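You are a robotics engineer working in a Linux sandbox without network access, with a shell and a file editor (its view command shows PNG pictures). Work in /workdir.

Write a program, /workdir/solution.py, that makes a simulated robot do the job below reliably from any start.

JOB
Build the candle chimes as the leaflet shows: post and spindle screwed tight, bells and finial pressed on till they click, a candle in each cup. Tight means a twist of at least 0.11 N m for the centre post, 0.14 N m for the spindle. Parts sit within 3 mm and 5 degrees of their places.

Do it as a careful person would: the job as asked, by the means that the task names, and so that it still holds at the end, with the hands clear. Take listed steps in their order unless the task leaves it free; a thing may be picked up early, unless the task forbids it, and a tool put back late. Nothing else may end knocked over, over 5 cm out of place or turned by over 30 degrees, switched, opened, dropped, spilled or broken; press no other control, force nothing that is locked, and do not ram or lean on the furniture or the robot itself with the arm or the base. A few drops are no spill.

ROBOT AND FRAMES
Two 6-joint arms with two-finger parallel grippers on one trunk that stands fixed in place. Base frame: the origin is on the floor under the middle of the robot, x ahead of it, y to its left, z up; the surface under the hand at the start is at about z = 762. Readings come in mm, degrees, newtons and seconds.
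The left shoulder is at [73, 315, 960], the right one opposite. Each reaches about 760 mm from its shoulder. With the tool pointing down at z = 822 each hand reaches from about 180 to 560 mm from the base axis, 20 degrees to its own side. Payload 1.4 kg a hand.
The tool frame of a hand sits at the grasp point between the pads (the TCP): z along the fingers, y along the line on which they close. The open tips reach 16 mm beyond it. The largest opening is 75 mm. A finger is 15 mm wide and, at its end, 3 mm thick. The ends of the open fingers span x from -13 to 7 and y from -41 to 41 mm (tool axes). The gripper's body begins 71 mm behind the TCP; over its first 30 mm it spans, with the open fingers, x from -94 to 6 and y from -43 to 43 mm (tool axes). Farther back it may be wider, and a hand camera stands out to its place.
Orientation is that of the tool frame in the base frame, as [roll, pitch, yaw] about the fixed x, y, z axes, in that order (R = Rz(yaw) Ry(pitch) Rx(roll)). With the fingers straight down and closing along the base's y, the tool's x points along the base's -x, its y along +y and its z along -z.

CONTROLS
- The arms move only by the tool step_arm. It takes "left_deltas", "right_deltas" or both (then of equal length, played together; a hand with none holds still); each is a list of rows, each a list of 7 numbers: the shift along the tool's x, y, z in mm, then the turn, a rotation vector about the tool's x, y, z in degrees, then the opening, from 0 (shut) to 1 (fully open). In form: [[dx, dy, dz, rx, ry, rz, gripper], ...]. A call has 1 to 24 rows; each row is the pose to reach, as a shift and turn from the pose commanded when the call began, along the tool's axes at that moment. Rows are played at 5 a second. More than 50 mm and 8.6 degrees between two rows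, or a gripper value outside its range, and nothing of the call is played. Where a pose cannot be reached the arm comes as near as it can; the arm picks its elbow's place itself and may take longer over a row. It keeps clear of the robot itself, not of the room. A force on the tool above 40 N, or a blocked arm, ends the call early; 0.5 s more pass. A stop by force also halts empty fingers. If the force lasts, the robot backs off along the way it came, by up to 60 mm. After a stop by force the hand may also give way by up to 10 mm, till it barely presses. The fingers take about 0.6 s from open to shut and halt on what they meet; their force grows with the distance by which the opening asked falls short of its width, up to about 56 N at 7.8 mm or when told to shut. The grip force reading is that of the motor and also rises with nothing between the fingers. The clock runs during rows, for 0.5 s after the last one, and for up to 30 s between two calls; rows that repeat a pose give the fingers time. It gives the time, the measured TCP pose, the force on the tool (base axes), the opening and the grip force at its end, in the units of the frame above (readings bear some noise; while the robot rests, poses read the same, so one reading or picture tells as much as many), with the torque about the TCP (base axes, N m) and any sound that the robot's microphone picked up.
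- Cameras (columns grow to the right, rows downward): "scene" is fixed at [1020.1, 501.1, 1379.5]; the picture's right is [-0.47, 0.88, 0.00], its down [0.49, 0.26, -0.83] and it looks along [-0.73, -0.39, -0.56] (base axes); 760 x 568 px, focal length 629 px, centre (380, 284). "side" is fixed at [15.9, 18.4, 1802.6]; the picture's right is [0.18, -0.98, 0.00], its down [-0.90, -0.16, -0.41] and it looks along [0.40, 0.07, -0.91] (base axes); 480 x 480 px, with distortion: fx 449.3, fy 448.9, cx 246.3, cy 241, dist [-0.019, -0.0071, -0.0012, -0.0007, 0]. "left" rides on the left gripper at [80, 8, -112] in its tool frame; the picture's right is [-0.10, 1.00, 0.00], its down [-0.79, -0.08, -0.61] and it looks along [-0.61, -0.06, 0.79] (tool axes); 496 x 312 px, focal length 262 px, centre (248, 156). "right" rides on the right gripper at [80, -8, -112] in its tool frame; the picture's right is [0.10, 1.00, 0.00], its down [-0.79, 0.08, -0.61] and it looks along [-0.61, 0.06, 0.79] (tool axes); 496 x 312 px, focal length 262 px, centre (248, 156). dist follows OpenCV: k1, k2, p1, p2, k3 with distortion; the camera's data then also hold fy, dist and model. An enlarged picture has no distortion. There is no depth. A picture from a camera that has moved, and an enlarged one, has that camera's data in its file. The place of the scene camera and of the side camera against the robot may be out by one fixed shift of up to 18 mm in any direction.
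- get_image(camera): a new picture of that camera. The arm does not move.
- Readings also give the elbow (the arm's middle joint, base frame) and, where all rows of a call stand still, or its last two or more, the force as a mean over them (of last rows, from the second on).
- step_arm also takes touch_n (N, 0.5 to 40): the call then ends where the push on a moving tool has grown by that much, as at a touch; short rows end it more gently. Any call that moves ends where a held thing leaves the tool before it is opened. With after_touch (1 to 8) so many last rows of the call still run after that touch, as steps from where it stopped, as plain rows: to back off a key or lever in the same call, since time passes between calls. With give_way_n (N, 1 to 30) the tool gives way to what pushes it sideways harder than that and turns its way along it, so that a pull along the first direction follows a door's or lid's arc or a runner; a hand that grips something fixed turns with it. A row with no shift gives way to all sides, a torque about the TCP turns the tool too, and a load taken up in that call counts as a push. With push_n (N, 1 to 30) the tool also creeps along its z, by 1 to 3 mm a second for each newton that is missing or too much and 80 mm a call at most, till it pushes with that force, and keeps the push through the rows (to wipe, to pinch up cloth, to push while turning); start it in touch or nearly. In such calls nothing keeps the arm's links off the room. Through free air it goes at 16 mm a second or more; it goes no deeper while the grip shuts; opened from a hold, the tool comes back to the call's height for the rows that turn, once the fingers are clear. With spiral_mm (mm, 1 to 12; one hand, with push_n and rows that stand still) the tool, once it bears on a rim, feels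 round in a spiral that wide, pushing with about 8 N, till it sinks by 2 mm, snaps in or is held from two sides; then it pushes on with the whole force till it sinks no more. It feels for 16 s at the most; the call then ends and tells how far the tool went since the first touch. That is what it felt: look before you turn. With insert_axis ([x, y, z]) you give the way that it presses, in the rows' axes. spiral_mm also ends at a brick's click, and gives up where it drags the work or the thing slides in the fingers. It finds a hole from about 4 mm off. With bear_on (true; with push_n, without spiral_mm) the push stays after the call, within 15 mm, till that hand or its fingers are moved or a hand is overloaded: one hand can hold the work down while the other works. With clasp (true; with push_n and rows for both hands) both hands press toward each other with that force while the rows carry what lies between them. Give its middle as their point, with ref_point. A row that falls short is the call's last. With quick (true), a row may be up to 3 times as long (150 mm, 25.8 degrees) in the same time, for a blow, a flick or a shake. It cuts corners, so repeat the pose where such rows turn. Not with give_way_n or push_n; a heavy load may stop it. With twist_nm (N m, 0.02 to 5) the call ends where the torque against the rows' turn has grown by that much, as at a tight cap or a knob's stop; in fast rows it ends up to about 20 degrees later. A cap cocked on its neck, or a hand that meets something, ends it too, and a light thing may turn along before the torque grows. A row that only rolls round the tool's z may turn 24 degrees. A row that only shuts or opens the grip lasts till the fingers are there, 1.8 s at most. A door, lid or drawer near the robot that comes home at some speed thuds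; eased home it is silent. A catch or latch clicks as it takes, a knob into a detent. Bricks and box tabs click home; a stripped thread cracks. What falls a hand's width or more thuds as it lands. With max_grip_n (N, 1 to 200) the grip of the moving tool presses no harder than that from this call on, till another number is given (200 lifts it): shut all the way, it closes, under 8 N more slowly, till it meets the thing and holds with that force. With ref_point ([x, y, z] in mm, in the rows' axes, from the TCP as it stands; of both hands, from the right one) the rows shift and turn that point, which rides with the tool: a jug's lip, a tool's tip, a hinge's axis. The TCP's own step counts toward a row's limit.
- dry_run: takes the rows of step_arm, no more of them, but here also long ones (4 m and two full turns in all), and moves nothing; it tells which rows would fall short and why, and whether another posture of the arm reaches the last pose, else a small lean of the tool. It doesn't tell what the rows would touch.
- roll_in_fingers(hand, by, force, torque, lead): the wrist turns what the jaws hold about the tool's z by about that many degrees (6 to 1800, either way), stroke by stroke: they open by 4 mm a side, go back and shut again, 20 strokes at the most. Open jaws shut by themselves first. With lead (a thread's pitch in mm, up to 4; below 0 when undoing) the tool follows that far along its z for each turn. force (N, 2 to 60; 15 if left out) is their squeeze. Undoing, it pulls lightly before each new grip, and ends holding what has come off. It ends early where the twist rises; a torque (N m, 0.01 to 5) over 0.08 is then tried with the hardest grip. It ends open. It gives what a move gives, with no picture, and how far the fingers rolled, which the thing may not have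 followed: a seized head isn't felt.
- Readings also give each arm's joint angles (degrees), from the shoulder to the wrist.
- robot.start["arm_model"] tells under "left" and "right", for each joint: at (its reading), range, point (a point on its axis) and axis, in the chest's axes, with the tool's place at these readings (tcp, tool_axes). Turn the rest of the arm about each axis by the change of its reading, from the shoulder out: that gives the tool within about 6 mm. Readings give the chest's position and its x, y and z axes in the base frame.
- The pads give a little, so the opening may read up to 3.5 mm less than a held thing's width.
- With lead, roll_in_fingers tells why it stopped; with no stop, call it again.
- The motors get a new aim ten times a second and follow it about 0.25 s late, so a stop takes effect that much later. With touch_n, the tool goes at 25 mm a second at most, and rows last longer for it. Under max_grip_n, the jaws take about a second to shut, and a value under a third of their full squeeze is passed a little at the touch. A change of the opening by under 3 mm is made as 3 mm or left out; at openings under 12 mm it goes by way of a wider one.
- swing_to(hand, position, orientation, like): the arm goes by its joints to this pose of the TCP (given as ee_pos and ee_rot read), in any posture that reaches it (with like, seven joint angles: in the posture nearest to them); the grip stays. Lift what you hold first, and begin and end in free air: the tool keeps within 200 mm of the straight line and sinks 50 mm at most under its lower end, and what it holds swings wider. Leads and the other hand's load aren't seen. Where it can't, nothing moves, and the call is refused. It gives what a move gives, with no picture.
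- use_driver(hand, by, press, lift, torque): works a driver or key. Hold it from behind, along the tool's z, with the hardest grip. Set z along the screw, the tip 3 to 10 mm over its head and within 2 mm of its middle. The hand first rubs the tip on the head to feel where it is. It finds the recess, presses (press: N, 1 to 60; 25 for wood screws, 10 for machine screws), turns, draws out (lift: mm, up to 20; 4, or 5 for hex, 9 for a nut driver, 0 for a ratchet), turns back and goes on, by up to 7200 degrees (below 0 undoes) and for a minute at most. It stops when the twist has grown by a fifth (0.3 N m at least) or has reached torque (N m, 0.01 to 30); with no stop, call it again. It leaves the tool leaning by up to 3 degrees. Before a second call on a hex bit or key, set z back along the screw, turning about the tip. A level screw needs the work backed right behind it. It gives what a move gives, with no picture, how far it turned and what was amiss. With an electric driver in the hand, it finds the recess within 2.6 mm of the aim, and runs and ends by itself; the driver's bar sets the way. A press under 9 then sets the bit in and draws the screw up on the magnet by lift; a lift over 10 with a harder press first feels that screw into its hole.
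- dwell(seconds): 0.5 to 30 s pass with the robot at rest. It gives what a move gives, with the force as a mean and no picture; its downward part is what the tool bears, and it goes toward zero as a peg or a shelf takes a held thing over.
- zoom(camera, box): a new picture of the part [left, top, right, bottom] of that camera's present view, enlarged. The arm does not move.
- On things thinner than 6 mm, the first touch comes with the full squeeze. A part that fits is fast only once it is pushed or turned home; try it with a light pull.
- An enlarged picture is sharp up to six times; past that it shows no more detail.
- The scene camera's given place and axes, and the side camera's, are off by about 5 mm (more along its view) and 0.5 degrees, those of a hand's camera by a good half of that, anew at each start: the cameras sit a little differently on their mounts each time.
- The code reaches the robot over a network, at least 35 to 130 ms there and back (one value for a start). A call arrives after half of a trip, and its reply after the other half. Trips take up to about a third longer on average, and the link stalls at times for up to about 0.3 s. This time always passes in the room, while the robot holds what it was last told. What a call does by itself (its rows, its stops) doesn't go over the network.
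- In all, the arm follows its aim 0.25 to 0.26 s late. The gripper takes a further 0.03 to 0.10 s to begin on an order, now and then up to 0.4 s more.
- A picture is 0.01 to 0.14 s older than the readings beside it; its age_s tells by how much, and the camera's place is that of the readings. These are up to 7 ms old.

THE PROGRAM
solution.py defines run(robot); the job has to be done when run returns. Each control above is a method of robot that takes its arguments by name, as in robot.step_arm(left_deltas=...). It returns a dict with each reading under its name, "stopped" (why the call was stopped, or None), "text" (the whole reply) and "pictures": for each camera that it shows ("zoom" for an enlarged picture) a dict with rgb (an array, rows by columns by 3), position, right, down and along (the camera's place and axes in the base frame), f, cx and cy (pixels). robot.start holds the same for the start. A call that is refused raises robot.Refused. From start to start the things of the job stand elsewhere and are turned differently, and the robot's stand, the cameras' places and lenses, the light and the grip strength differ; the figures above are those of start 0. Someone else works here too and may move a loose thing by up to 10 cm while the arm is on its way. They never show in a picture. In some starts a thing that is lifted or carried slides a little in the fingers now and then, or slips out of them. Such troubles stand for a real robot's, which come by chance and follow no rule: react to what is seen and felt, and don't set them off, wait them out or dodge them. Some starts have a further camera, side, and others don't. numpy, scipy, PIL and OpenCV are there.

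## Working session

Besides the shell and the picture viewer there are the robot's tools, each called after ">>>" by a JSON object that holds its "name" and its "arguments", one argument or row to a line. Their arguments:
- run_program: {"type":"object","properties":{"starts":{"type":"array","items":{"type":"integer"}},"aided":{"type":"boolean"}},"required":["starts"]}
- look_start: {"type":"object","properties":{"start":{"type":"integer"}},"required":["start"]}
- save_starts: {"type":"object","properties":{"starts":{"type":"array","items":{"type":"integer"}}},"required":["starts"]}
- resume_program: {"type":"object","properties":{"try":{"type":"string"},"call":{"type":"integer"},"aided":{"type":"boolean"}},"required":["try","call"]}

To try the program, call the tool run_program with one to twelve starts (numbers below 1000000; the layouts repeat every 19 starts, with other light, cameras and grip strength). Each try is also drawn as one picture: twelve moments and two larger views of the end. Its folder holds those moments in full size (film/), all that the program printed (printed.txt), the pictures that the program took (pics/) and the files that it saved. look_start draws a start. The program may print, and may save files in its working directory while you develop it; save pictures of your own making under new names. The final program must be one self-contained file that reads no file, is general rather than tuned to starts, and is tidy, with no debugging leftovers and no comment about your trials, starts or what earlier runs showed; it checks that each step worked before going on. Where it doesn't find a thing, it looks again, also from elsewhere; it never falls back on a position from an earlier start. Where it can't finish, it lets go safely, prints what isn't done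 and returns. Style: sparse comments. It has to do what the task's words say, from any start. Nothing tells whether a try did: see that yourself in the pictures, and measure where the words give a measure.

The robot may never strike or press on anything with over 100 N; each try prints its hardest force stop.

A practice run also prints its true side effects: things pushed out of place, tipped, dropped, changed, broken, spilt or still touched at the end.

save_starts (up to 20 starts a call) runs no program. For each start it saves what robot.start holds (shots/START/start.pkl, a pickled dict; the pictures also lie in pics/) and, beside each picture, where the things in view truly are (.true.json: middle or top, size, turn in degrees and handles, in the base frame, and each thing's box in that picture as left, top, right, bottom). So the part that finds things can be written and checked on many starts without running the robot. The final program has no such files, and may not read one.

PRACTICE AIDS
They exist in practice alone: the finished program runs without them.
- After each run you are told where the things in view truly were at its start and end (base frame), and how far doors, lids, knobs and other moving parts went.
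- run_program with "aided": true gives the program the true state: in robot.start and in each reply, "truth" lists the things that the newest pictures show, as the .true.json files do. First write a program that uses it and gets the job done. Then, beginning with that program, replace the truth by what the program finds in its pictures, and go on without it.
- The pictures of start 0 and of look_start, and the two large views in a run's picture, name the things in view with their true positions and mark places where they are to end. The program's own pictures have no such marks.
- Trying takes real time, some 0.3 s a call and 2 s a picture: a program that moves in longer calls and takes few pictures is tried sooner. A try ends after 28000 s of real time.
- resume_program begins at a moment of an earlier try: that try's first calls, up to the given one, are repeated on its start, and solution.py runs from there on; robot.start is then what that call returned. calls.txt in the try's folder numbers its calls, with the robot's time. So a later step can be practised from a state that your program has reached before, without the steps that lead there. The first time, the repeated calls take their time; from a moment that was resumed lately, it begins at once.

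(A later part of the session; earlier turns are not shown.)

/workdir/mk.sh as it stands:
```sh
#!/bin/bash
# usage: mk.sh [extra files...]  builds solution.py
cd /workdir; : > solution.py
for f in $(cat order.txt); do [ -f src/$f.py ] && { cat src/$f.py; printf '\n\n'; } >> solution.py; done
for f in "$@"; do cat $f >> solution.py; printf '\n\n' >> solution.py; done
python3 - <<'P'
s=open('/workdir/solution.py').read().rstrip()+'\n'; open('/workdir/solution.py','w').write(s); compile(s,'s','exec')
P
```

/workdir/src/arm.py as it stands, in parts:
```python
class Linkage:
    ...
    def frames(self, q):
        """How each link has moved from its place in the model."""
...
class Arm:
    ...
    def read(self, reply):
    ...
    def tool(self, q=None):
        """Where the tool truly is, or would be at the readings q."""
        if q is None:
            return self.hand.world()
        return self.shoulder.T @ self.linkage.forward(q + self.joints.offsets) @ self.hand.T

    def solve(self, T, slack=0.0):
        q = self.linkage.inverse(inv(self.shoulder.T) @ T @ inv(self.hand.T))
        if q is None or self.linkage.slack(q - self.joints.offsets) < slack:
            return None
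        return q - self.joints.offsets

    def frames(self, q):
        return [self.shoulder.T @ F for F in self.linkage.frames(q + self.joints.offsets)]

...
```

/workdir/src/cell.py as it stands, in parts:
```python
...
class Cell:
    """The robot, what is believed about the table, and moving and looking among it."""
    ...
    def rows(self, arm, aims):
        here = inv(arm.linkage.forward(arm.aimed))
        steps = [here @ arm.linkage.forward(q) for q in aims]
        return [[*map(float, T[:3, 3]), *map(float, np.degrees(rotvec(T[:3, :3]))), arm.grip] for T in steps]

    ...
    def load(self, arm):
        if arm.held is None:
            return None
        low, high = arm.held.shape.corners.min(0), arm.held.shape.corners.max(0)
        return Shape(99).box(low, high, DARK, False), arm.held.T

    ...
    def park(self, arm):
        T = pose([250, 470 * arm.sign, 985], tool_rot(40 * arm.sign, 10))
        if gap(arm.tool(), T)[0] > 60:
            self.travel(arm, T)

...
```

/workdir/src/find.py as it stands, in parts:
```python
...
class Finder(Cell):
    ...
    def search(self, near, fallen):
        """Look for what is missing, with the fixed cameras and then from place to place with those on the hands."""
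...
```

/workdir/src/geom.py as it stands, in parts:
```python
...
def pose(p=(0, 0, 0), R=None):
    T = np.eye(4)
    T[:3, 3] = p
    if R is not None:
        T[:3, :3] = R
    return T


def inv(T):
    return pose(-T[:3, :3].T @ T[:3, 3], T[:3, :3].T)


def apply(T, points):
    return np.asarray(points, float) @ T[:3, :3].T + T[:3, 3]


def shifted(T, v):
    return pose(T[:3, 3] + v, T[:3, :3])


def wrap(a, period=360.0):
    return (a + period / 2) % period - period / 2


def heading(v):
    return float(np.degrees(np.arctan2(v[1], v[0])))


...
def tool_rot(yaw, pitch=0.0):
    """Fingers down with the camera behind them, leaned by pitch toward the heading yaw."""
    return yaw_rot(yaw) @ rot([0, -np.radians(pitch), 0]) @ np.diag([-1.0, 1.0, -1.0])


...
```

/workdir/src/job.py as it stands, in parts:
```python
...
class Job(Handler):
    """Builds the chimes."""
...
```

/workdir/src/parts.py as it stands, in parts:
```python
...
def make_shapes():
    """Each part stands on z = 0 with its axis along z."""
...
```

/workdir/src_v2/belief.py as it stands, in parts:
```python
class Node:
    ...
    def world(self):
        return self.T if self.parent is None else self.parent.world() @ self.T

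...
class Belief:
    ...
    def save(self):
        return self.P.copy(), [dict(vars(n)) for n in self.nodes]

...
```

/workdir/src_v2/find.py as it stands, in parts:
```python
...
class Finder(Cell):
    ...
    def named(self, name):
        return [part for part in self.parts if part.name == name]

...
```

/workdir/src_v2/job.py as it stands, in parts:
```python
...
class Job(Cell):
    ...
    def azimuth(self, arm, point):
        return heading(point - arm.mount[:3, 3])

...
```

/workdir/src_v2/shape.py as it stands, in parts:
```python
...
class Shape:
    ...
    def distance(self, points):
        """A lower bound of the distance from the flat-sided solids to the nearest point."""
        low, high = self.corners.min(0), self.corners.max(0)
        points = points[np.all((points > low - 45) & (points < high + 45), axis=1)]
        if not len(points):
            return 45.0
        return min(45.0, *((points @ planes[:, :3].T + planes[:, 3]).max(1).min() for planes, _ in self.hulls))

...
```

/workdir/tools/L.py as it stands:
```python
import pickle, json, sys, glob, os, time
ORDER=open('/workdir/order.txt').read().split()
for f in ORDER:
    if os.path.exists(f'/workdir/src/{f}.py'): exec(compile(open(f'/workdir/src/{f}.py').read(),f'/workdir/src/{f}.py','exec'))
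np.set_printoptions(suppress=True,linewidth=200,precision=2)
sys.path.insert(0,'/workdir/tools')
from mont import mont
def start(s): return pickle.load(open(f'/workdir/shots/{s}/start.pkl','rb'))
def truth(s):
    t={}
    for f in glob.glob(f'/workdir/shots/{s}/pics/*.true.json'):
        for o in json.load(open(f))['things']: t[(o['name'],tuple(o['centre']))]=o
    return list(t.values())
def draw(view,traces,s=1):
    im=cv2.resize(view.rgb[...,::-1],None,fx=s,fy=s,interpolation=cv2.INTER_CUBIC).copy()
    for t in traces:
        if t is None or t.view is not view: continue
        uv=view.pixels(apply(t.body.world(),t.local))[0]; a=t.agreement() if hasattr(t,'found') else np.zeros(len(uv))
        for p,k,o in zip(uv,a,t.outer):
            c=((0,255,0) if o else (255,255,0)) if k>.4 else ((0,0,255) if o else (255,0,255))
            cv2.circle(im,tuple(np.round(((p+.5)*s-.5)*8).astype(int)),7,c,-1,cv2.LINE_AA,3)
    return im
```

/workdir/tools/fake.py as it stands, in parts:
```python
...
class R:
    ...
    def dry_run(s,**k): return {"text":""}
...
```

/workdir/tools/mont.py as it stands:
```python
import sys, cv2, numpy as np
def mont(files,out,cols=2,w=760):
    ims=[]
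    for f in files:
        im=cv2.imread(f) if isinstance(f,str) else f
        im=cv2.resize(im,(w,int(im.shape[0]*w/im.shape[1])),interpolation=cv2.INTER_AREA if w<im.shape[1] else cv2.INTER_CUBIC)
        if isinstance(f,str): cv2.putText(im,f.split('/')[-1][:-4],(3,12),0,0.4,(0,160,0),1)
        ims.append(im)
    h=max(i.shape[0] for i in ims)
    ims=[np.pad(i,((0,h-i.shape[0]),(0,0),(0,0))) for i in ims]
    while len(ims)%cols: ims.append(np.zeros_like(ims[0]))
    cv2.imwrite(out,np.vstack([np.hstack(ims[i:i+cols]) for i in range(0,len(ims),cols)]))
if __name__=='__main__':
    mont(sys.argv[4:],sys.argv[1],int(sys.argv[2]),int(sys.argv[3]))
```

```bash
cd /workdir && cat > exp/probe.py <<'EOF'
def run(robot):
    s=Cell(robot); rng=np.random.default_rng(int(robot.start['left_ee_pos'][1]*10)); out=[]
    for a in s.arms: s.park(a)
    while len(out)<330:
        arm=s.arms[rng.integers(2)]; arm.grip=rng.choice([0.55,0.55,0.3])
        p=np.array([rng.uniform(250,290),arm.sign*rng.uniform(-250,420),rng.choice([780,780,rng.uniform(775,930)])])
        T=pose(p,tool_rot(s.azimuth(arm,p)+rng.uniform(-125,125),rng.uniform(-45,60)))
        path=[arm.solve(shifted(T,[-9*k,0,0]),1) for k in range(18)]
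        path=list(itertools.takewhile(lambda q:q is not None,path))
        if len(path)<8: continue
        qs=list(np.linspace(arm.aimed,path[0],7)[1:-1])+path
        try: t=robot.dry_run(**{arm.name+'_deltas':s.rows(arm,qs)})['text']
        except robot.Refused as e: t='REF '+str(e)
        out.append((arm.name,arm.grip,qs,t)); _pk.dump(out,open('probe.pkl','wb'))
EOF
./mk.sh dev.py exp/probe.py
```

```text
(no output)
```

>>> {"name": "run_program", "arguments": {
  "starts": [0,3],
  "aided": true
}}

```text
start 0: the program crashed; ended at 6 s after 2 calls; force stops 0; side effects: none; picture: runs/018_start0/film.png
truly, at the start (base frame, mm): chime base middle [395.0, 82.0, 779.0], turned 172.0 degrees; chime candle middle [421.0, 399.0, 818.0], turned -74.0 degrees; chime candle middle [433.0, 356.0, 818.0], turned -74.0 degrees; chime candle middle [446.0, 312.0, 818.0], turned -74.0 degrees; chime candle middle [459.0, 269.0, 818.0], turned -74.0 degrees; bell arm middle [316.0, -45.0, 775.0], turned 3.0 degrees; vane wheel middle [454.0, -249.0, 806.0], turned 93.0 degrees; centre post middle [447.0, -90.0, 830.0], turned -113.0 degrees; spindle middle [296.0, -197.0, 773.0], turned -92.0 degrees; bell middle [277.0, 417.0, 777.0], turned 88.0 degrees; bell middle [247.0, 166.0, 777.0], turned 32.0 degrees; flame finial middle [379.0, 467.0, 771.0], turned -7.0 degrees; candle rack middle [440.0, 334.0, 775.0], turned -74.0 degrees; leaflet middle [661.0, 81.0, 895.0], turned -107.0 degrees
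truly, at the end (base frame, mm): chime base middle [395.0, 82.0, 779.0], turned 172.0 degrees; chime candle middle [421.0, 399.0, 818.0], turned -74.0 degrees; chime candle middle [433.0, 356.0, 818.0], turned -74.0 degrees; chime candle middle [446.0, 312.0, 818.0], turned -74.0 degrees; chime candle middle [459.0, 269.0, 818.0], turned -74.0 degrees; bell arm middle [316.0, -45.0, 775.0], turned 3.0 degrees; vane wheel middle [454.0, -249.0, 806.0], turned 93.0 degrees; centre post middle [447.0, -90.0, 830.0], turned -113.0 degrees; spindle middle [296.0, -197.0, 773.0], turned -92.0 degrees; bell middle [277.0, 417.0, 777.0], turned 88.0 degrees; bell middle [247.0, 166.0, 777.0], turned 32.0 degrees; flame finial middle [379.0, 467.0, 771.0], turned -7.0 degrees; candle rack middle [440.0, 334.0, 775.0], turned -74.0 degrees; travel candle middle [20.0, -520.0, 758.0], turned -168.0 degrees; tea light box middle [30.0, -620.0, 757.0], turned 178.0 degrees; matchbox middle [-85.0, -620.0, 749.0], turned -174.0 degrees
Traceback (most recent call last):
  File "solution.py", line 2090, in run
    T=pose(p,tool_rot(s.azimuth(arm,p)+rng.uniform(-125,125),rng.uniform(-45,60)))
                      ^^^^^^^^^
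AttributeError: 'Cell' object has no attribute 'azimuth'

start 3: the program crashed; ended at 6 s after 2 calls; force stops 0; side effects: none; picture: runs/018_start3/film.png
truly, at the start (base frame, mm): chime base middle [348.0, 30.0, 779.0], turned -79.0 degrees; chime candle middle [375.0, 436.0, 818.0], turned -87.0 degrees; chime candle middle [378.0, 391.0, 818.0], turned -87.0 degrees; chime candle middle [380.0, 346.0, 818.0], turned -87.0 degrees; chime candle middle [383.0, 301.0, 818.0], turned -87.0 degrees; bell arm middle [198.0, -165.0, 775.0], turned -104.0 degrees; vane wheel middle [316.0, -227.0, 806.0], turned -100.0 degrees; centre post middle [345.0, -113.0, 830.0], turned -64.0 degrees; spindle middle [340.0, 198.0, 773.0], turned 75.0 degrees; bell middle [558.0, 354.0, 777.0], turned -163.0 degrees; bell middle [290.0, 421.0, 777.0], turned 144.0 degrees; flame finial middle [246.0, 209.0, 771.0], turned -2.0 degrees; candle rack middle [379.0, 369.0, 775.0], turned -87.0 degrees; leaflet middle [607.0, 50.0, 895.0], turned -77.0 degrees; flapjack middle [473.0, 794.0, 779.0], turned -171.0 degrees
truly, at the end (base frame, mm): chime base middle [348.0, 30.0, 779.0], turned -79.0 degrees; chime candle middle [375.0, 436.0, 818.0], turned -87.0 degrees; chime candle middle [378.0, 391.0, 818.0], turned -87.0 degrees; chime candle middle [380.0, 346.0, 818.0], turned -87.0 degrees; chime candle middle [383.0, 301.0, 818.0], turned -87.0 degrees; bell arm middle [198.0, -165.0, 775.0], turned -104.0 degrees; vane wheel middle [316.0, -227.0, 806.0], turned -100.0 degrees; centre post middle [345.0, -113.0, 830.0], turned -64.0 degrees; spindle middle [340.0, 198.0, 773.0], turned 75.0 degrees; bell middle [558.0, 354.0, 777.0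], turned -163.0 degrees; bell middle [290.0, 421.0, 777.0], turned 144.0 degrees; flame finial middle [246.0, 209.0, 771.0], turned -2.0 degrees; candle rack middle [379.0, 369.0, 775.0], turned -87.0 degrees; travel candle middle [-30.0, -520.0, 758.0], turned -168.0 degrees; tea light box middle [-20.0, -620.0, 757.0], turned 178.0 degrees; flapjack middle [473.0, 794.0, 779.0], turned -171.0 degrees
Traceback (most recent call last):
  File "solution.py", line 2090, in run
    T=pose(p,tool_rot(s.azimuth(arm,p)+rng.uniform(-125,125),rng.uniform(-45,60)))
                      ^^^^^^^^^
AttributeError: 'Cell' object has no attribute 'azimuth'
```

```bash
cd /workdir && sed -i 's/s=Cell(robot)/s=Job(robot)/' exp/probe.py && ./mk.sh dev.py exp/probe.py
```

```text
(no output)
```

>>> {"name": "run_program", "arguments": {
  "starts": [0,3],
  "aided": true
}}

```text
start 0: the program ran to its end; ended at 37 s after 332 calls; force stops 0; side effects: none; picture: runs/019_start0/film.png
truly, at the start (base frame, mm): chime base middle [395.0, 82.0, 779.0], turned 172.0 degrees; chime candle middle [421.0, 399.0, 818.0], turned -74.0 degrees; chime candle middle [433.0, 356.0, 818.0], turned -74.0 degrees; chime candle middle [446.0, 312.0, 818.0], turned -74.0 degrees; chime candle middle [459.0, 269.0, 818.0], turned -74.0 degrees; bell arm middle [316.0, -45.0, 775.0], turned 3.0 degrees; vane wheel middle [454.0, -249.0, 806.0], turned 93.0 degrees; centre post middle [447.0, -90.0, 830.0], turned -113.0 degrees; spindle middle [296.0, -197.0, 773.0], turned -92.0 degrees; bell middle [277.0, 417.0, 777.0], turned 88.0 degrees; bell middle [247.0, 166.0, 777.0], turned 32.0 degrees; flame finial middle [379.0, 467.0, 771.0], turned -7.0 degrees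; candle rack middle [440.0, 334.0, 775.0], turned -74.0 degrees; leaflet middle [661.0, 81.0, 895.0], turned -107.0 degrees
truly, at the end (base frame, mm): chime base middle [395.0, 82.0, 779.0], turned 172.0 degrees; chime candle middle [421.0, 399.0, 818.0], turned -74.0 degrees; chime candle middle [433.0, 356.0, 818.0], turned -74.0 degrees; chime candle middle [446.0, 312.0, 818.0], turned -74.0 degrees; chime candle middle [459.0, 269.0, 818.0], turned -74.0 degrees; bell arm middle [316.0, -45.0, 775.0], turned 3.0 degrees; vane wheel middle [454.0, -249.0, 806.0], turned 93.0 degrees; centre post middle [447.0, -90.0, 830.0], turned -113.0 degrees; spindle middle [296.0, -197.0, 773.0], turned -92.0 degrees; bell middle [277.0, 417.0, 777.0], turned 88.0 degrees; bell middle [247.0, 166.0, 777.0], turned 32.0 degrees; flame finial middle [379.0, 467.0, 771.0], turned -7.0 degrees; candle rack middle [440.0, 334.0, 775.0], turned -74.0 degrees; travel candle middle [20.0, -520.0, 758.0], turned -168.0 degrees; tea light box middle [30.0, -620.0, 757.0], turned 178.0 degrees; matchbox middle [-85.0, -620.0, 749.0], turned -174.0 degrees

start 3: the program ran to its end; ended at 63 s after 332 calls; force stops 0; side effects: none; picture: runs/019_start3/film.png
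truly, at the start (base frame, mm): chime base middle [348.0, 30.0, 779.0], turned -79.0 degrees; chime candle middle [375.0, 436.0, 818.0], turned -87.0 degrees; chime candle middle [378.0, 391.0, 818.0], turned -87.0 degrees; chime candle middle [380.0, 346.0, 818.0], turned -87.0 degrees; chime candle middle [383.0, 301.0, 818.0], turned -87.0 degrees; bell arm middle [198.0, -165.0, 775.0], turned -104.0 degrees; vane wheel middle [316.0, -227.0, 806.0], turned -100.0 degrees; centre post middle [345.0, -113.0, 830.0], turned -64.0 degrees; spindle middle [340.0, 198.0, 773.0], turned 75.0 degrees; bell middle [558.0, 354.0, 777.0], turned -163.0 degrees; bell middle [290.0, 421.0, 777.0], turned 144.0 degrees; flame finial middle [246.0, 209.0, 771.0], turned -2.0 degrees; candle rack middle [379.0, 369.0, 775.0], turned -87.0 degrees; leaflet middle [607.0, 50.0, 895.0], turned -77.0 degrees; flapjack middle [473.0, 794.0, 779.0], turned -171.0 degrees
truly, at the end (base frame, mm): chime base middle [348.0, 30.0, 779.0], turned -79.0 degrees; chime candle middle [375.0, 436.0, 818.0], turned -87.0 degrees; chime candle middle [378.0, 391.0, 818.0], turned -87.0 degrees; chime candle middle [380.0, 346.0, 818.0], turned -87.0 degrees; chime candle middle [383.0, 301.0, 818.0], turned -87.0 degrees; bell arm middle [198.0, -165.0, 775.0], turned -104.0 degrees; vane wheel middle [316.0, -227.0, 806.0], turned -100.0 degrees; centre post middle [345.0, -113.0, 830.0], turned -64.0 degrees; spindle middle [340.0, 198.0, 773.0], turned 75.0 degrees; bell middle [558.0, 354.0, 777.0], turned -163.0 degrees; bell middle [290.0, 421.0, 777.0], turned 144.0 degrees; flame finial middle [246.0, 209.0, 771.0], turned -2.0 degrees; candle rack middle [379.0, 369.0, 775.0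], turned -87.0 degrees; travel candle middle [-30.0, -520.0, 758.0], turned -168.0 degrees; tea light box middle [-20.0, -620.0, 757.0], turned 178.0 degrees; flapjack middle [473.0, 794.0, 779.0], turned -171.0 degrees
```

```bash
cd /workdir && cat > tools/body.py <<'EOF'
exec(open('/workdir/tools/L.py').read())
import collections
D=[]
for s in (0,3):
    st=start(s)
    class R: start=st
    job=Job(R())
    for name,g,qs,t in pickle.load(open(f'/workdir/runs/019_start{s}/probe.pkl','rb')):
        arm=job.arms[name=='right']
        m=re.search(r'\(row (\d+): (.*?); short by ([\d.]+) mm and ([\d.]+)',t)
        if not m: D.append((job,arm,g,qs[-1],None,'free' if 'in reach' in t else t[:60])); continue
        k=int(m.group(1))-1
        if k<=5 or 'body' not in m.group(2): D.append((job,arm,g,qs[k],None,'early '+m.group(2)[:30] if k<=5 else m.group(2)[:30])); continue
        f=np.clip(1-float(m.group(3))/9,0,1)
        D.append((job,arm,g,qs[k-1]+(qs[k]-qs[k-1])*f,qs[k-1],'body'))
print(collections.Counter(d[-1] for d in D))
job=D[0][0]
cloud=np.array([(x,y,z) for x in(146,) for y in np.arange(-440,441,5) for z in np.arange(780,859,6)]+[(x,y,858) for x in np.arange(-80,146,6) for y in np.arange(-440,441,5)]+[(x,y,z) for x in(40,) for y in np.arange(-40,41,8) for z in np.arange(858,1500,8)])
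rows=[]
for job,arm,g,q,_,why in D:
    if why not in('body','free'): continue
    fr=arm.frames(q); T=arm.tool(q)
    d=[min(f.shape.distance(apply(inv(T@pose([0,s*g*37.5,0])),cloud)) for f,s in zip(arm.fingers,(1,-1)))]
    c=apply(inv(T),cloud)
    d+=[(c@p[:,:3].T+p[:,3]).max(1).min() for p,_ in arm.hand.shape.hulls]
    d+=[arm.links[k].shape.distance(apply(inv(fr[k]),cloud)) for k in(3,2)]
    rows.append([why=='body',*T[:3,3],wrap(heading(T[:3,1])-90),np.degrees(np.arcsin(T[2,0])),g,*d])
rows=np.array(rows); np.save('/tmp/body.npy',rows); pickle.dump([(a.name,g,q,a.tool(q),a.frames(q),w) for j,a,g,q,_,w in D if w in('body','free')],open('/tmp/body.pkl','wb'))
np.set_printoptions(precision=0)
b=rows[rows[:,0]==1]; print(b[np.argsort(b[:,4])][::9,1:]); print(np.percentile(b[:,7:].min(1),[0,5,25,50,75,95,100]))
f=rows[rows[:,0]==0]; print(np.percentile(f[:,7:].min(1),[0,5,25,50,75,95,100]))
EOF
export OMP_NUM_THREADS=1 OPENBLAS_NUM_THREADS=1; python3 tools/body.py
```

```text
Counter({'body': 494, "early the arm would meet the robot's": 68, 'early joint 6 at its end (1 is at th': 53, 'free': 35, 'early joint 4 at its end (1 is at th': 6, "early the arm can't take that pose f": 2, 'early joint 4, 6 at its end (1 is at': 1, 'the arm would meet the other a': 1})
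[[ 283. -408.  797. -141.   12.    0.   28.   14.   32.   81.  120.   45.   45.]
 [ 187.  242.  877. -133.  -12.    1.   14.   69.   93.  119.  109.   45.   45.]
 [ 229.  208.  853. -124.   22.    1.    1.   16.   38.   75.   91.   45.   45.]
 [ 238.  132.  780. -115.  -25.    1.   21.   21.   43.   70.   90.   45.   45.]
 [ 222. -136.  782. -110.  -50.    0.   39.   25.   46.   72.   79.   45.   45.]
 [ 210. -375.  846. -106.  -28.    1.   29.   31.   55.   77.   63.   45.   45.]
 [ 242.  -32.  780.  -99.    2.    1.   33.   25.   43.   75.   87.   45.   45.]
 [ 227.  129.  780.  -94.  -37.    1.   36.   27.   46.   72.   75.   45.   45.]
 [ 227. -328.  780.  -89.  -23.    0.   42.   28.   46.   69.   53.   45.   45.]
 [ 214. -205.  837.  -87.   -6.    1.   30.   39.   63.   77.   64.   45.   45.]
 [ 212.  302.  846.  -81.   29.    1.   35.   25.   45.   71.   84.   45.   45.]
 [ 209. -291.  840.  -77.   27.    1.   32.   25.   46.   72.   80.   45.   45.]
 [ 223. -353.  780.  -72.    0.    1.   25.   20.   39.   39.   27.   45.   45.]
 [ 226. -337.  780.  -68.   -4.    1.   25.   21.   39.   31.   18.   45.   45.]
 [ 248. -312.  795.  -64.  -30.    1.   29.   26.   44.   29.   10.   45.   45.]
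 [ 238.   19.  780.  -62.  -34.    1.   21.   14.   30.   13.    5.   35.   45.]
 [ 226. -295.  780.  -60.  -10.    1.   23.   18.   37.   19.    5.   45.   45.]
 [ 126. -179.  880.  -55.  -43.    1.    6.   46.   27.   11.   -7.   16.  -14.]
 [ 211.  199.  780.  -51.    4.    1.   20.   17.   35.   41.   30.   45.   45.]
 [ 194. -279.  780.  -47.   43.    1.   17.   24.   42.   58.   45.   45.   45.]
 [ 195. -112.  871.  -44.   -4.    1.   21.   72.   97.   69.   48.   45.   45.]
 [ 193.  209.  780.  -42.   34.    1.   18.   23.   42.   57.   43.   45.   45.]
 [ 193. -203.  777.  -34.   14.    0.   24.   18.   37.   44.   32.   45.   45.]
 [ 189. -110.  780.  -28.   14.    0.   23.   18.   38.   46.   34.   45.   45.]
 [ 193.  162.  843.  -23.  -16.    0.   20.   37.   60.   60.   45.   45.   43.]
 [ 173.   70.  780.  -18.   43.    1.    8.   31.   51.   62.   50.   45.   45.]
 [ 185.   92.  780.  -14.    1.    1.   18.   18.   36.   39.   27.   45.   45.]
 [ 168.  294.  780.   -9.   41.    0.    9.   35.   56.   65.   54.   45.   45.]
 [ 170.  138.  780.   -3.    3.    0.   16.   16.   35.   39.   29.   45.   45.]
 [ 132.   22.  906.   -1.  -29.    1.   25.   32.    6.   -6.   17.    8.   -3.]
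 [ 173.  416.  813.    2.   17.    0.   14.   31.   54.   80.   68.   45.   45.]
 [ 167.  280.  780.    6.   40.    1.    8.   36.   56.   65.   53.   45.   45.]
 [ 186. -396.  780.   11.   -0.    0.   21.   19.   38.   38.   26.   45.   45.]
 [ 174.  -11.  780.   17.   28.    1.   11.   24.   45.   52.   40.   45.   45.]
 [ 180.  180.  780.   25.   37.    1.   12.   27.   48.   58.   45.   45.   45.]
 [ 191.  399.  780.   33.   10.    1.   17.   17.   37.   43.   32.   45.   45.]
 [ 192.  145.  780.   38.   21.    0.   23.   18.   37.   49.   36.   45.   45.]
 [ 195. -158.  780.   43.   18.    0.   24.   16.   35.   47.   35.   45.   45.]
 [ 212. -339.  780.   46.    3.    1.   22.   18.   37.   41.   29.   45.   45.]
 [ 196.  -64.  780.   49.   43.    0.   23.   24.   43.   59.   46.   45.   45.]
 [ 202. -224.  780.   54.   29.    1.   24.   19.   39.   54.   47.   45.   45.]
 [ 221.  -93.  780.   58.   -1.    1.   24.   21.   39.   37.   24.   45.   45.]
 [ 214.  334.  780.   63.   22.    1.   26.   20.   41.   55.   41.   45.   45.]
 [ 240.  -64.  780.   67.  -45.    1.   22.   14.   27.   20.   13.   34.   45.]
 [ 206. -324.  860.   75.   -6.    1.   29.   60.   85.  103.   91.   45.   45.]
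 [ 235. -246.  780.   80.  -52.    1.   28.   21.   34.   47.   47.   29.   45.]
 [ 212. -291.  847.   86.  -24.    1.   27.   34.   58.   48.   47.   45.   45.]
 [ 227.  159.  780.   91.  -56.    0.   45.   29.   47.   73.   74.   43.   24.]
 [ 236. -223.  780.   96.   45.    1.   32.   22.   33.   64.   75.   11.   38.]
 [ 228. -196.  780.  101.  -36.    1.   34.   25.   44.   70.   78.   45.   45.]
 [ 207. -208.  864.  107.  -26.    0.   37.   46.   69.   82.   78.   45.   45.]
 [ 253.  369.  780.  110.   39.    1.   31.   25.   43.   69.   69.   26.   45.]
 [ 266.   40.  780.  117.   13.    1.   22.   16.   33.   73.  103.   40.   45.]
 [ 244.   64.  780.  129.  -24.    1.   15.   21.   44.   73.  101.   45.   45.]
 [ 272.   75.  780.  133.   -0.    0.   25.   17.   35.   81.  121.   45.   45.]]
[-14.   1.  15.  18.  23.  30.  45.]
[-38. -18.  -0.   7.  22.  34.  41.]
```

```bash
cd /workdir && cat > tools/ck.py <<'EOF'
exec(open('/workdir/tools/L.py').read())
import types
_mod=types.ModuleType('devmod'); sys.modules['devmod']=_mod
for k,v in list(globals().items()):
    if isinstance(v,type): setattr(_mod,k,v)
def ck(path):
    n,s,extra=pickle.load(open(path,'rb')); s.shapes=make_shapes()
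    for b in s.parts: b.shape=s.shapes[b.name]
    return s,extra
EOF
cat > /tmp/t.py <<'EOF'
exec(open('/workdir/tools/ck.py').read())
for s in (1,3,4,5,6,7,8,9,11,12):
    j,_=ck(f'/workdir/runs/017_start{s}/ck_0.pkl'); tr=truth(s)
    for n,m in(('spindle','spindle'),('finial','flame finial')):
        T=j.named(n)[0].world(); o=[o for o in tr if o['name']==m][0]
        print(s,n,T[:3,3].round(),'axis %.0f'%heading(T[:3,2]),'true',o['yaw'],o['size'],end=' | ')
    print()
EOF
python3 /tmp/t.py; ls runs/014_start21 | head -30 | tr '\n' ' '
```

```text
1 spindle [201. -51. 772.] axis 51 true 29.0 [22.0, 22.0, 80.0] | 1 finial [533. 372. 773.] axis 54 true 54.0 [19.0, 19.0, 41.0] | 
3 spindle [355. 152. 772.] axis 101 true 75.0 [22.0, 22.0, 80.0] | 3 finial [233. 203. 773.] axis -2 true -2.0 [19.0, 19.0, 41.0] | 
4 spindle [493. -62. 772.] axis 149 true 125.0 [22.0, 22.0, 80.0] | 4 finial [228. 165. 773.] axis 53 true 54.0 [19.0, 19.0, 41.0] | 
5 spindle [ 609. -150.  772.] axis 178 true 154.0 [22.0, 22.0, 80.0] | 5 finial [592. 311. 773.] axis 85 true 84.0 [19.0, 19.0, 41.0] | 
6 spindle [253. -93. 772.] axis 18 true -9.0 [22.0, 22.0, 80.0] | 6 finial [362. 256. 773.] axis 139 true 139.0 [19.0, 19.0, 41.0] | 
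7 spindle [ 292. -164.  772.] axis -18 true -52.0 [22.0, 22.0, 80.0] | 7 finial [373. 290. 773.] axis 48 true 49.0 [19.0, 19.0, 41.0] | 
8 spindle [260.  38. 772.] axis -88 true -127.0 [22.0, 22.0, 80.0] | 8 finial [273. 491. 773.] axis -137 true -137.0 [19.0, 19.0, 41.0] | 
9 spindle [523.  63. 773.] axis -69 true -103.0 [22.0, 22.0, 80.0] | 9 finial [301. 388. 773.] axis 110 true 110.0 [19.0, 19.0, 41.0] | 
11 spindle [189. -11. 772.] axis -107 true -147.0 [22.0, 22.0, 80.0] | 11 finial [452. 252. 773.] axis 84 true 84.0 [19.0, 19.0, 41.0] | 
12 spindle [ 471. -339.  772.] axis 90 true 60.0 [22.0, 22.0, 80.0] | 12 finial [208. 382. 773.] axis -52 true -52.0 [19.0, 19.0, 41.0] | 
calls.pkl calls.txt film film.png log.txt pics printed.txt solution.py survey.pkl 
```

```bash
cd /workdir && ls && cat order.txt mk.sh && wc -l src/*.py && cat exp/cfg.py && cat dev.py
```

```text
dev.py
exp
fing.npy
mk.sh
order.txt
par.json
pics
runs
shots
solution.py
src
src_old
src_v2
start0
tools
geom shape parts belief sight arm cell find handle job
#!/bin/bash
# usage: mk.sh [extra files...]  builds solution.py
cd /workdir; : > solution.py
for f in $(cat order.txt); do [ -f src/$f.py ] && { cat src/$f.py; printf '\n\n'; } >> solution.py; done
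for f in "$@"; do cat $f >> solution.py; printf '\n\n' >> solution.py; done
python3 - <<'P'
s=open('/workdir/solution.py').read().rstrip()+'\n'; open('/workdir/solution.py','w').write(s); compile(s,'s','exec')
P
  172 src/arm.py
  109 src/belief.py
  302 src/cell.py
  298 src/find.py
   98 src/geom.py
  248 src/handle.py
  311 src/job.py
   68 src/parts.py
  139 src/shape.py
  202 src/sight.py
 1947 total
UNTIL=99
import pickle as _pk, sys as _sys, types as _ty, os as _os, time as _time, traceback as _tb
np.set_printoptions(suppress=True,linewidth=200,precision=1)
_LOG=open('log.txt','w')
_OPEN=[None]
def say(*a,key=None):
    if key is None or key!=_OPEN[0]: print(file=_LOG); key and print(key,end=' ',file=_LOG)
    _OPEN[0]=key; print(*a,end=' ',file=_LOG,flush=True)
_DUMP=open('calls.pkl','wb'); _N=[0]; _T=[0.]
def _short(a): return ' '.join(('%s=%s'%(k[:6],v) if not k.endswith('deltas') else '%s%d %.1fmm %.1fd g%.0f'%(k[0].upper(),len(v),np.linalg.norm(v[-1][:3]),np.linalg.norm(v[-1][3:6]),75*v[-1][6])) for k,v in a.items() if k not in('box','insert_axis','position','orientation','like') and v is not None)
_call=Cell.call
def _c(s,name,**a):
    try: r=_call(s,name,**a)
    except Trouble as e: say('  REFUSED',name,e); raise
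    _N[0]+=1
    if 'truth' in r: s.truth=r['truth']
    if name not in('zoom','get_image'): _pk.dump((_N[0],name,a,{k:v for k,v in r.items() if k not in('pictures','truth')}),_DUMP); _DUMP.flush()
    if name=='dry_run':
        if 'fall short' in r['text']: say('  #%d dry_run'%_N[0],r['text'][:260].replace('\n',' '))
    elif name not in('zoom','get_image'):
        h=[x for x in s.arms if x.name+'_deltas' in a or a.get('hand')==x.name]
        x=h[0] if h else s.arms[1]; _T[0]=r['time_s']
        std={'stops so far','time_s','stopped','text','pictures','truth','chest position','chest axes'}
        extra={k:v for k,v in r.items() if k not in std and not k.startswith('stopped') and not k.startswith(('left_','right_')) and 'joints allow' not in k}
        say('  #%d t%.0f %s > %.1f %.1f %.1f F%.0f,%.0f,%.0f M%.2f op%.1f sq%.0f %s %s'%(_N[0],r['time_s'],_short(a),*x.tool()[:3,3],*x.force,x.torque[2],x.opening,x.squeeze,(r['stopped'] or '').replace('stopped in ','').replace(' hand)',')')[:90],extra or ''))
    return r
Cell.call=_c
_reg=register
def register(belief,view,body,bodies):
    before=inv(view.camera.world())@body.world(); t=_reg(belief,view,body,bodies)
    if not hasattr(view,'im'):
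        view.im=np.ascontiguousarray(view.rgb[...,::-1]).copy(); view.n=_N[0]; view.k=0
    if t is not None:
        uv=view.pixels(apply(body.world(),t.local))[0]
        for p,k,o in zip(uv,t.agreement(),t.outer):
            c=((0,255,0) if o else (255,255,0)) if k>.4 else ((0,0,255) if o else (255,0,255))
            cv2.circle(view.im,tuple(np.round(p*8).astype(int)),6,c,-1,cv2.LINE_AA,3)
        d=gap(before,inv(view.camera.world())@body.world())
        view.k+=1; cv2.putText(view.im,'%s %.2f s%.1f'%(body.name,t.support(),t.surprise),(2,11*view.k),0,.38,(255,0,0))
        say('%s %.0f%s/%.1f'%(body.name[:4],100*t.support(),'!%.0f'%t.surprise if t.surprise>3 else '',d[0]),key='   @%d %s:'%(view.n,view.camera.name))
    cv2.imwrite('v%04d_%s.jpg'%(view.n,view.camera.name),view.im,[1,88])
    return t
def _wrap(cls,name,before=None,after=None):
    f=getattr(cls,name)
    def g(s,*a,**k):
        if before: before(s,*a,**k)
        t=_time.process_time(); r=f(s,*a,**k)
        if after: after(s,r,_time.process_time()-t,*a,**k)
        return r
    setattr(cls,name,g)
def _gd(G):
    z=G[:3,2]; return 'lean %.0f toward %.0f'%(180-tilt(G),heading(G[:3,1])-90)
def _off(T): return '%.1f,%.1f,%.1f tilt %.1f yaw %.0f'%(*T[:3,3],tilt(T),heading(T[:3,0]))
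_wrap(Chart,'guesses',after=lambda s,r,t,fam,*a: say(' guess %s %s cpu%.1f'%(fam[0].name,'%.2f at %s'%(r[0][0],r[0][1][:3,3]) if r else None,t)))
_wrap(Finder,'confirm',after=lambda s,r,t,ch,p,*a: say(' confirm',p.name,r,p.middle() if r else ''))
_wrap(Finder,'chart',after=lambda s,r,t,c: (say(' chart',c,'@%d'%_N[0]),cv2.imwrite('c%04d_%s.jpg'%(_N[0],c),r.view.rgb[...,::-1],[1,90])))
_wrap(Cell,'route',after=lambda s,r,t,a,g,m: (r is None or len(r)>2 or t>1) and say(' route',a.name,r and len(r),'cpu%.1f'%t))
_wrap(Handler,'first_allowed',after=lambda s,r,t,o: say(' OPTION of %d:'%len(o),r and '%.0f %s %s'%(r[0],r[1].name,[(_gd(T),T[:3,3]) for T in r[2]])))
for _n in('take','grasp','set_down','put_aside','release','check','approach'): _wrap(Handler,_n,before=lambda s,*a,_n=_n,**k: say('-- %s'%_n,*[x.name for x in a if hasattr(x,'name')]))
for _n in('enter','start_thread','screw','press','stays','tighten'): _wrap(Job,_n,before=lambda s,*a,_n=_n,**k: say('-- %s'%_n,*[x.name for x in a if hasattr(x,'name')]))
_wrap(Handler,'lift',after=lambda s,r,t,a,p,G: say(' in hand',_off(G@p.T)))
_wrap(Job,'hover',after=lambda s,r,t,a,h,l,z: say(' hover',_off(offset(a.held,h,l))))
_wrap(Handler,'sink',after=lambda s,r,t,a,h,l: say(' sunk',_off(offset(a.held,h,l))))
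_wrap(Job,'tighten',after=lambda s,r,t,*a: say(' tight',r))
_wrap(Job,'verify',after=lambda s,r,t,a,p,spot,z: say(' VERIFIED',p.name,_off(offset(p,s.holder(p),pose([*spot,z])))))
_wrap(Job,'recover',before=lambda s,e: say('TROUBLE',repr(e),'t%.0f #%d'%(_T[0],_N[0]),' <'.join('%s:%d'%(f.name,f.lineno) for f in _tb.extract_tb(e.__traceback__)[::-1] if f.name!='g')))
_NAMES={'chime base':'base','centre post':'post','bell arm':'arm','vane wheel':'wheel','spindle':'spindle','flame finial':'finial','bell':'bell','chime candle':'candle','candle rack':'rack','leaflet':'leaflet'}
def tell(s,names=None):
    for o in getattr(s,'truth',None) or []:
        n=_NAMES.get(o['name'])
        if n and (names is None or n in names): say('%s %d,%d,%d y%d t%d f%d;'%(n,*o['centre'],o['yaw'],o['tilt'],o['foot_top_z'][0]),key='    TRUE')
def state(s):
    for p in s.things: say('%s %d,%d,%d y%d t%d;'%(p.name,*p.middle(),heading(p.world()[:3,0]),tilt(p.world())),key='BELIEF')
_mod=_ty.ModuleType('devmod'); _sys.modules['devmod']=_mod
def _register_types():
    for k,v in list(globals().items()):
        if isinstance(v,type) and v.__module__ in(__name__,'builtins','devmod') and v.__qualname__==k and k[0]!='_':
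            try: v.__module__='devmod'; setattr(_mod,k,v)
            except TypeError: pass
def checkpoint(s,tag,extra=None):
    _register_types()
    r=s.robot; s.robot=None; fr=s.frames; s.frames={k:copy.copy(v) for k,v in fr.items()}
    for v in s.frames.values(): v.rgb=v.colour=v.tint=None
    _pk.dump((_N[0],s,extra),open('ck_%s.pkl'%tag,'wb')); s.robot=r; s.frames=fr; say('CHECKPOINT',tag,'call',_N[0],'t%.0f cpu%.0f'%(_T[0],_time.process_time()))
def resume(robot,path):
    _register_types()
    _N[0],s,extra=_pk.load(open(path,'rb')); s.robot=robot; s.shapes=make_shapes()
    for b in s.parts: b.shape=s.shapes[b.name]
    if 'left_ee_pos' in robot.start:
        for a in s.arms: a.read(robot.start)
    return s,extra
RESUME=None; NO_SIDE=lambda st: False; UNTIL=99
_run=run
def run(robot):
    try:
        if RESUME:
            job,(k0,cups)=resume(robot,RESUME)
        else:
            if NO_SIDE(robot.start): robot.start['pictures'].pop('side',None); say('NO SIDE')
            job=Job(robot); job.survey(); k0=0; cups=None
        steps=job.steps()
        if cups is not None: steps=[(st[0],st[1],*c) for st,c in zip(steps,cups)]
        for k,st in enumerate(steps):
            if k<k0: continue
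            state(job); checkpoint(job,str(k),(k,[x[2:] for x in steps]))
            if k>=UNTIL: break
            say('STEP',k,st[0]); job.persist(*st[1:])
        say('DONE'); state(job)
    except Trouble as e:
        say('STOPPED',repr(e),_tb.format_exc()); print('stopped',e)
    except Exception:
        say('CRASH',_tb.format_exc()); print('crash',_tb.format_exc()[-300:]); return
    job.withdraw(); say('END t%.0f cpu%.0f'%(_T[0],_time.process_time()))
_wrap(Job,'verify',after=lambda s,r,t,a,p,spot,z: tell(s,[p.name]))
_wrap(Job,'recover',after=lambda s,r,t,e: (tell(s),state(s)))
```

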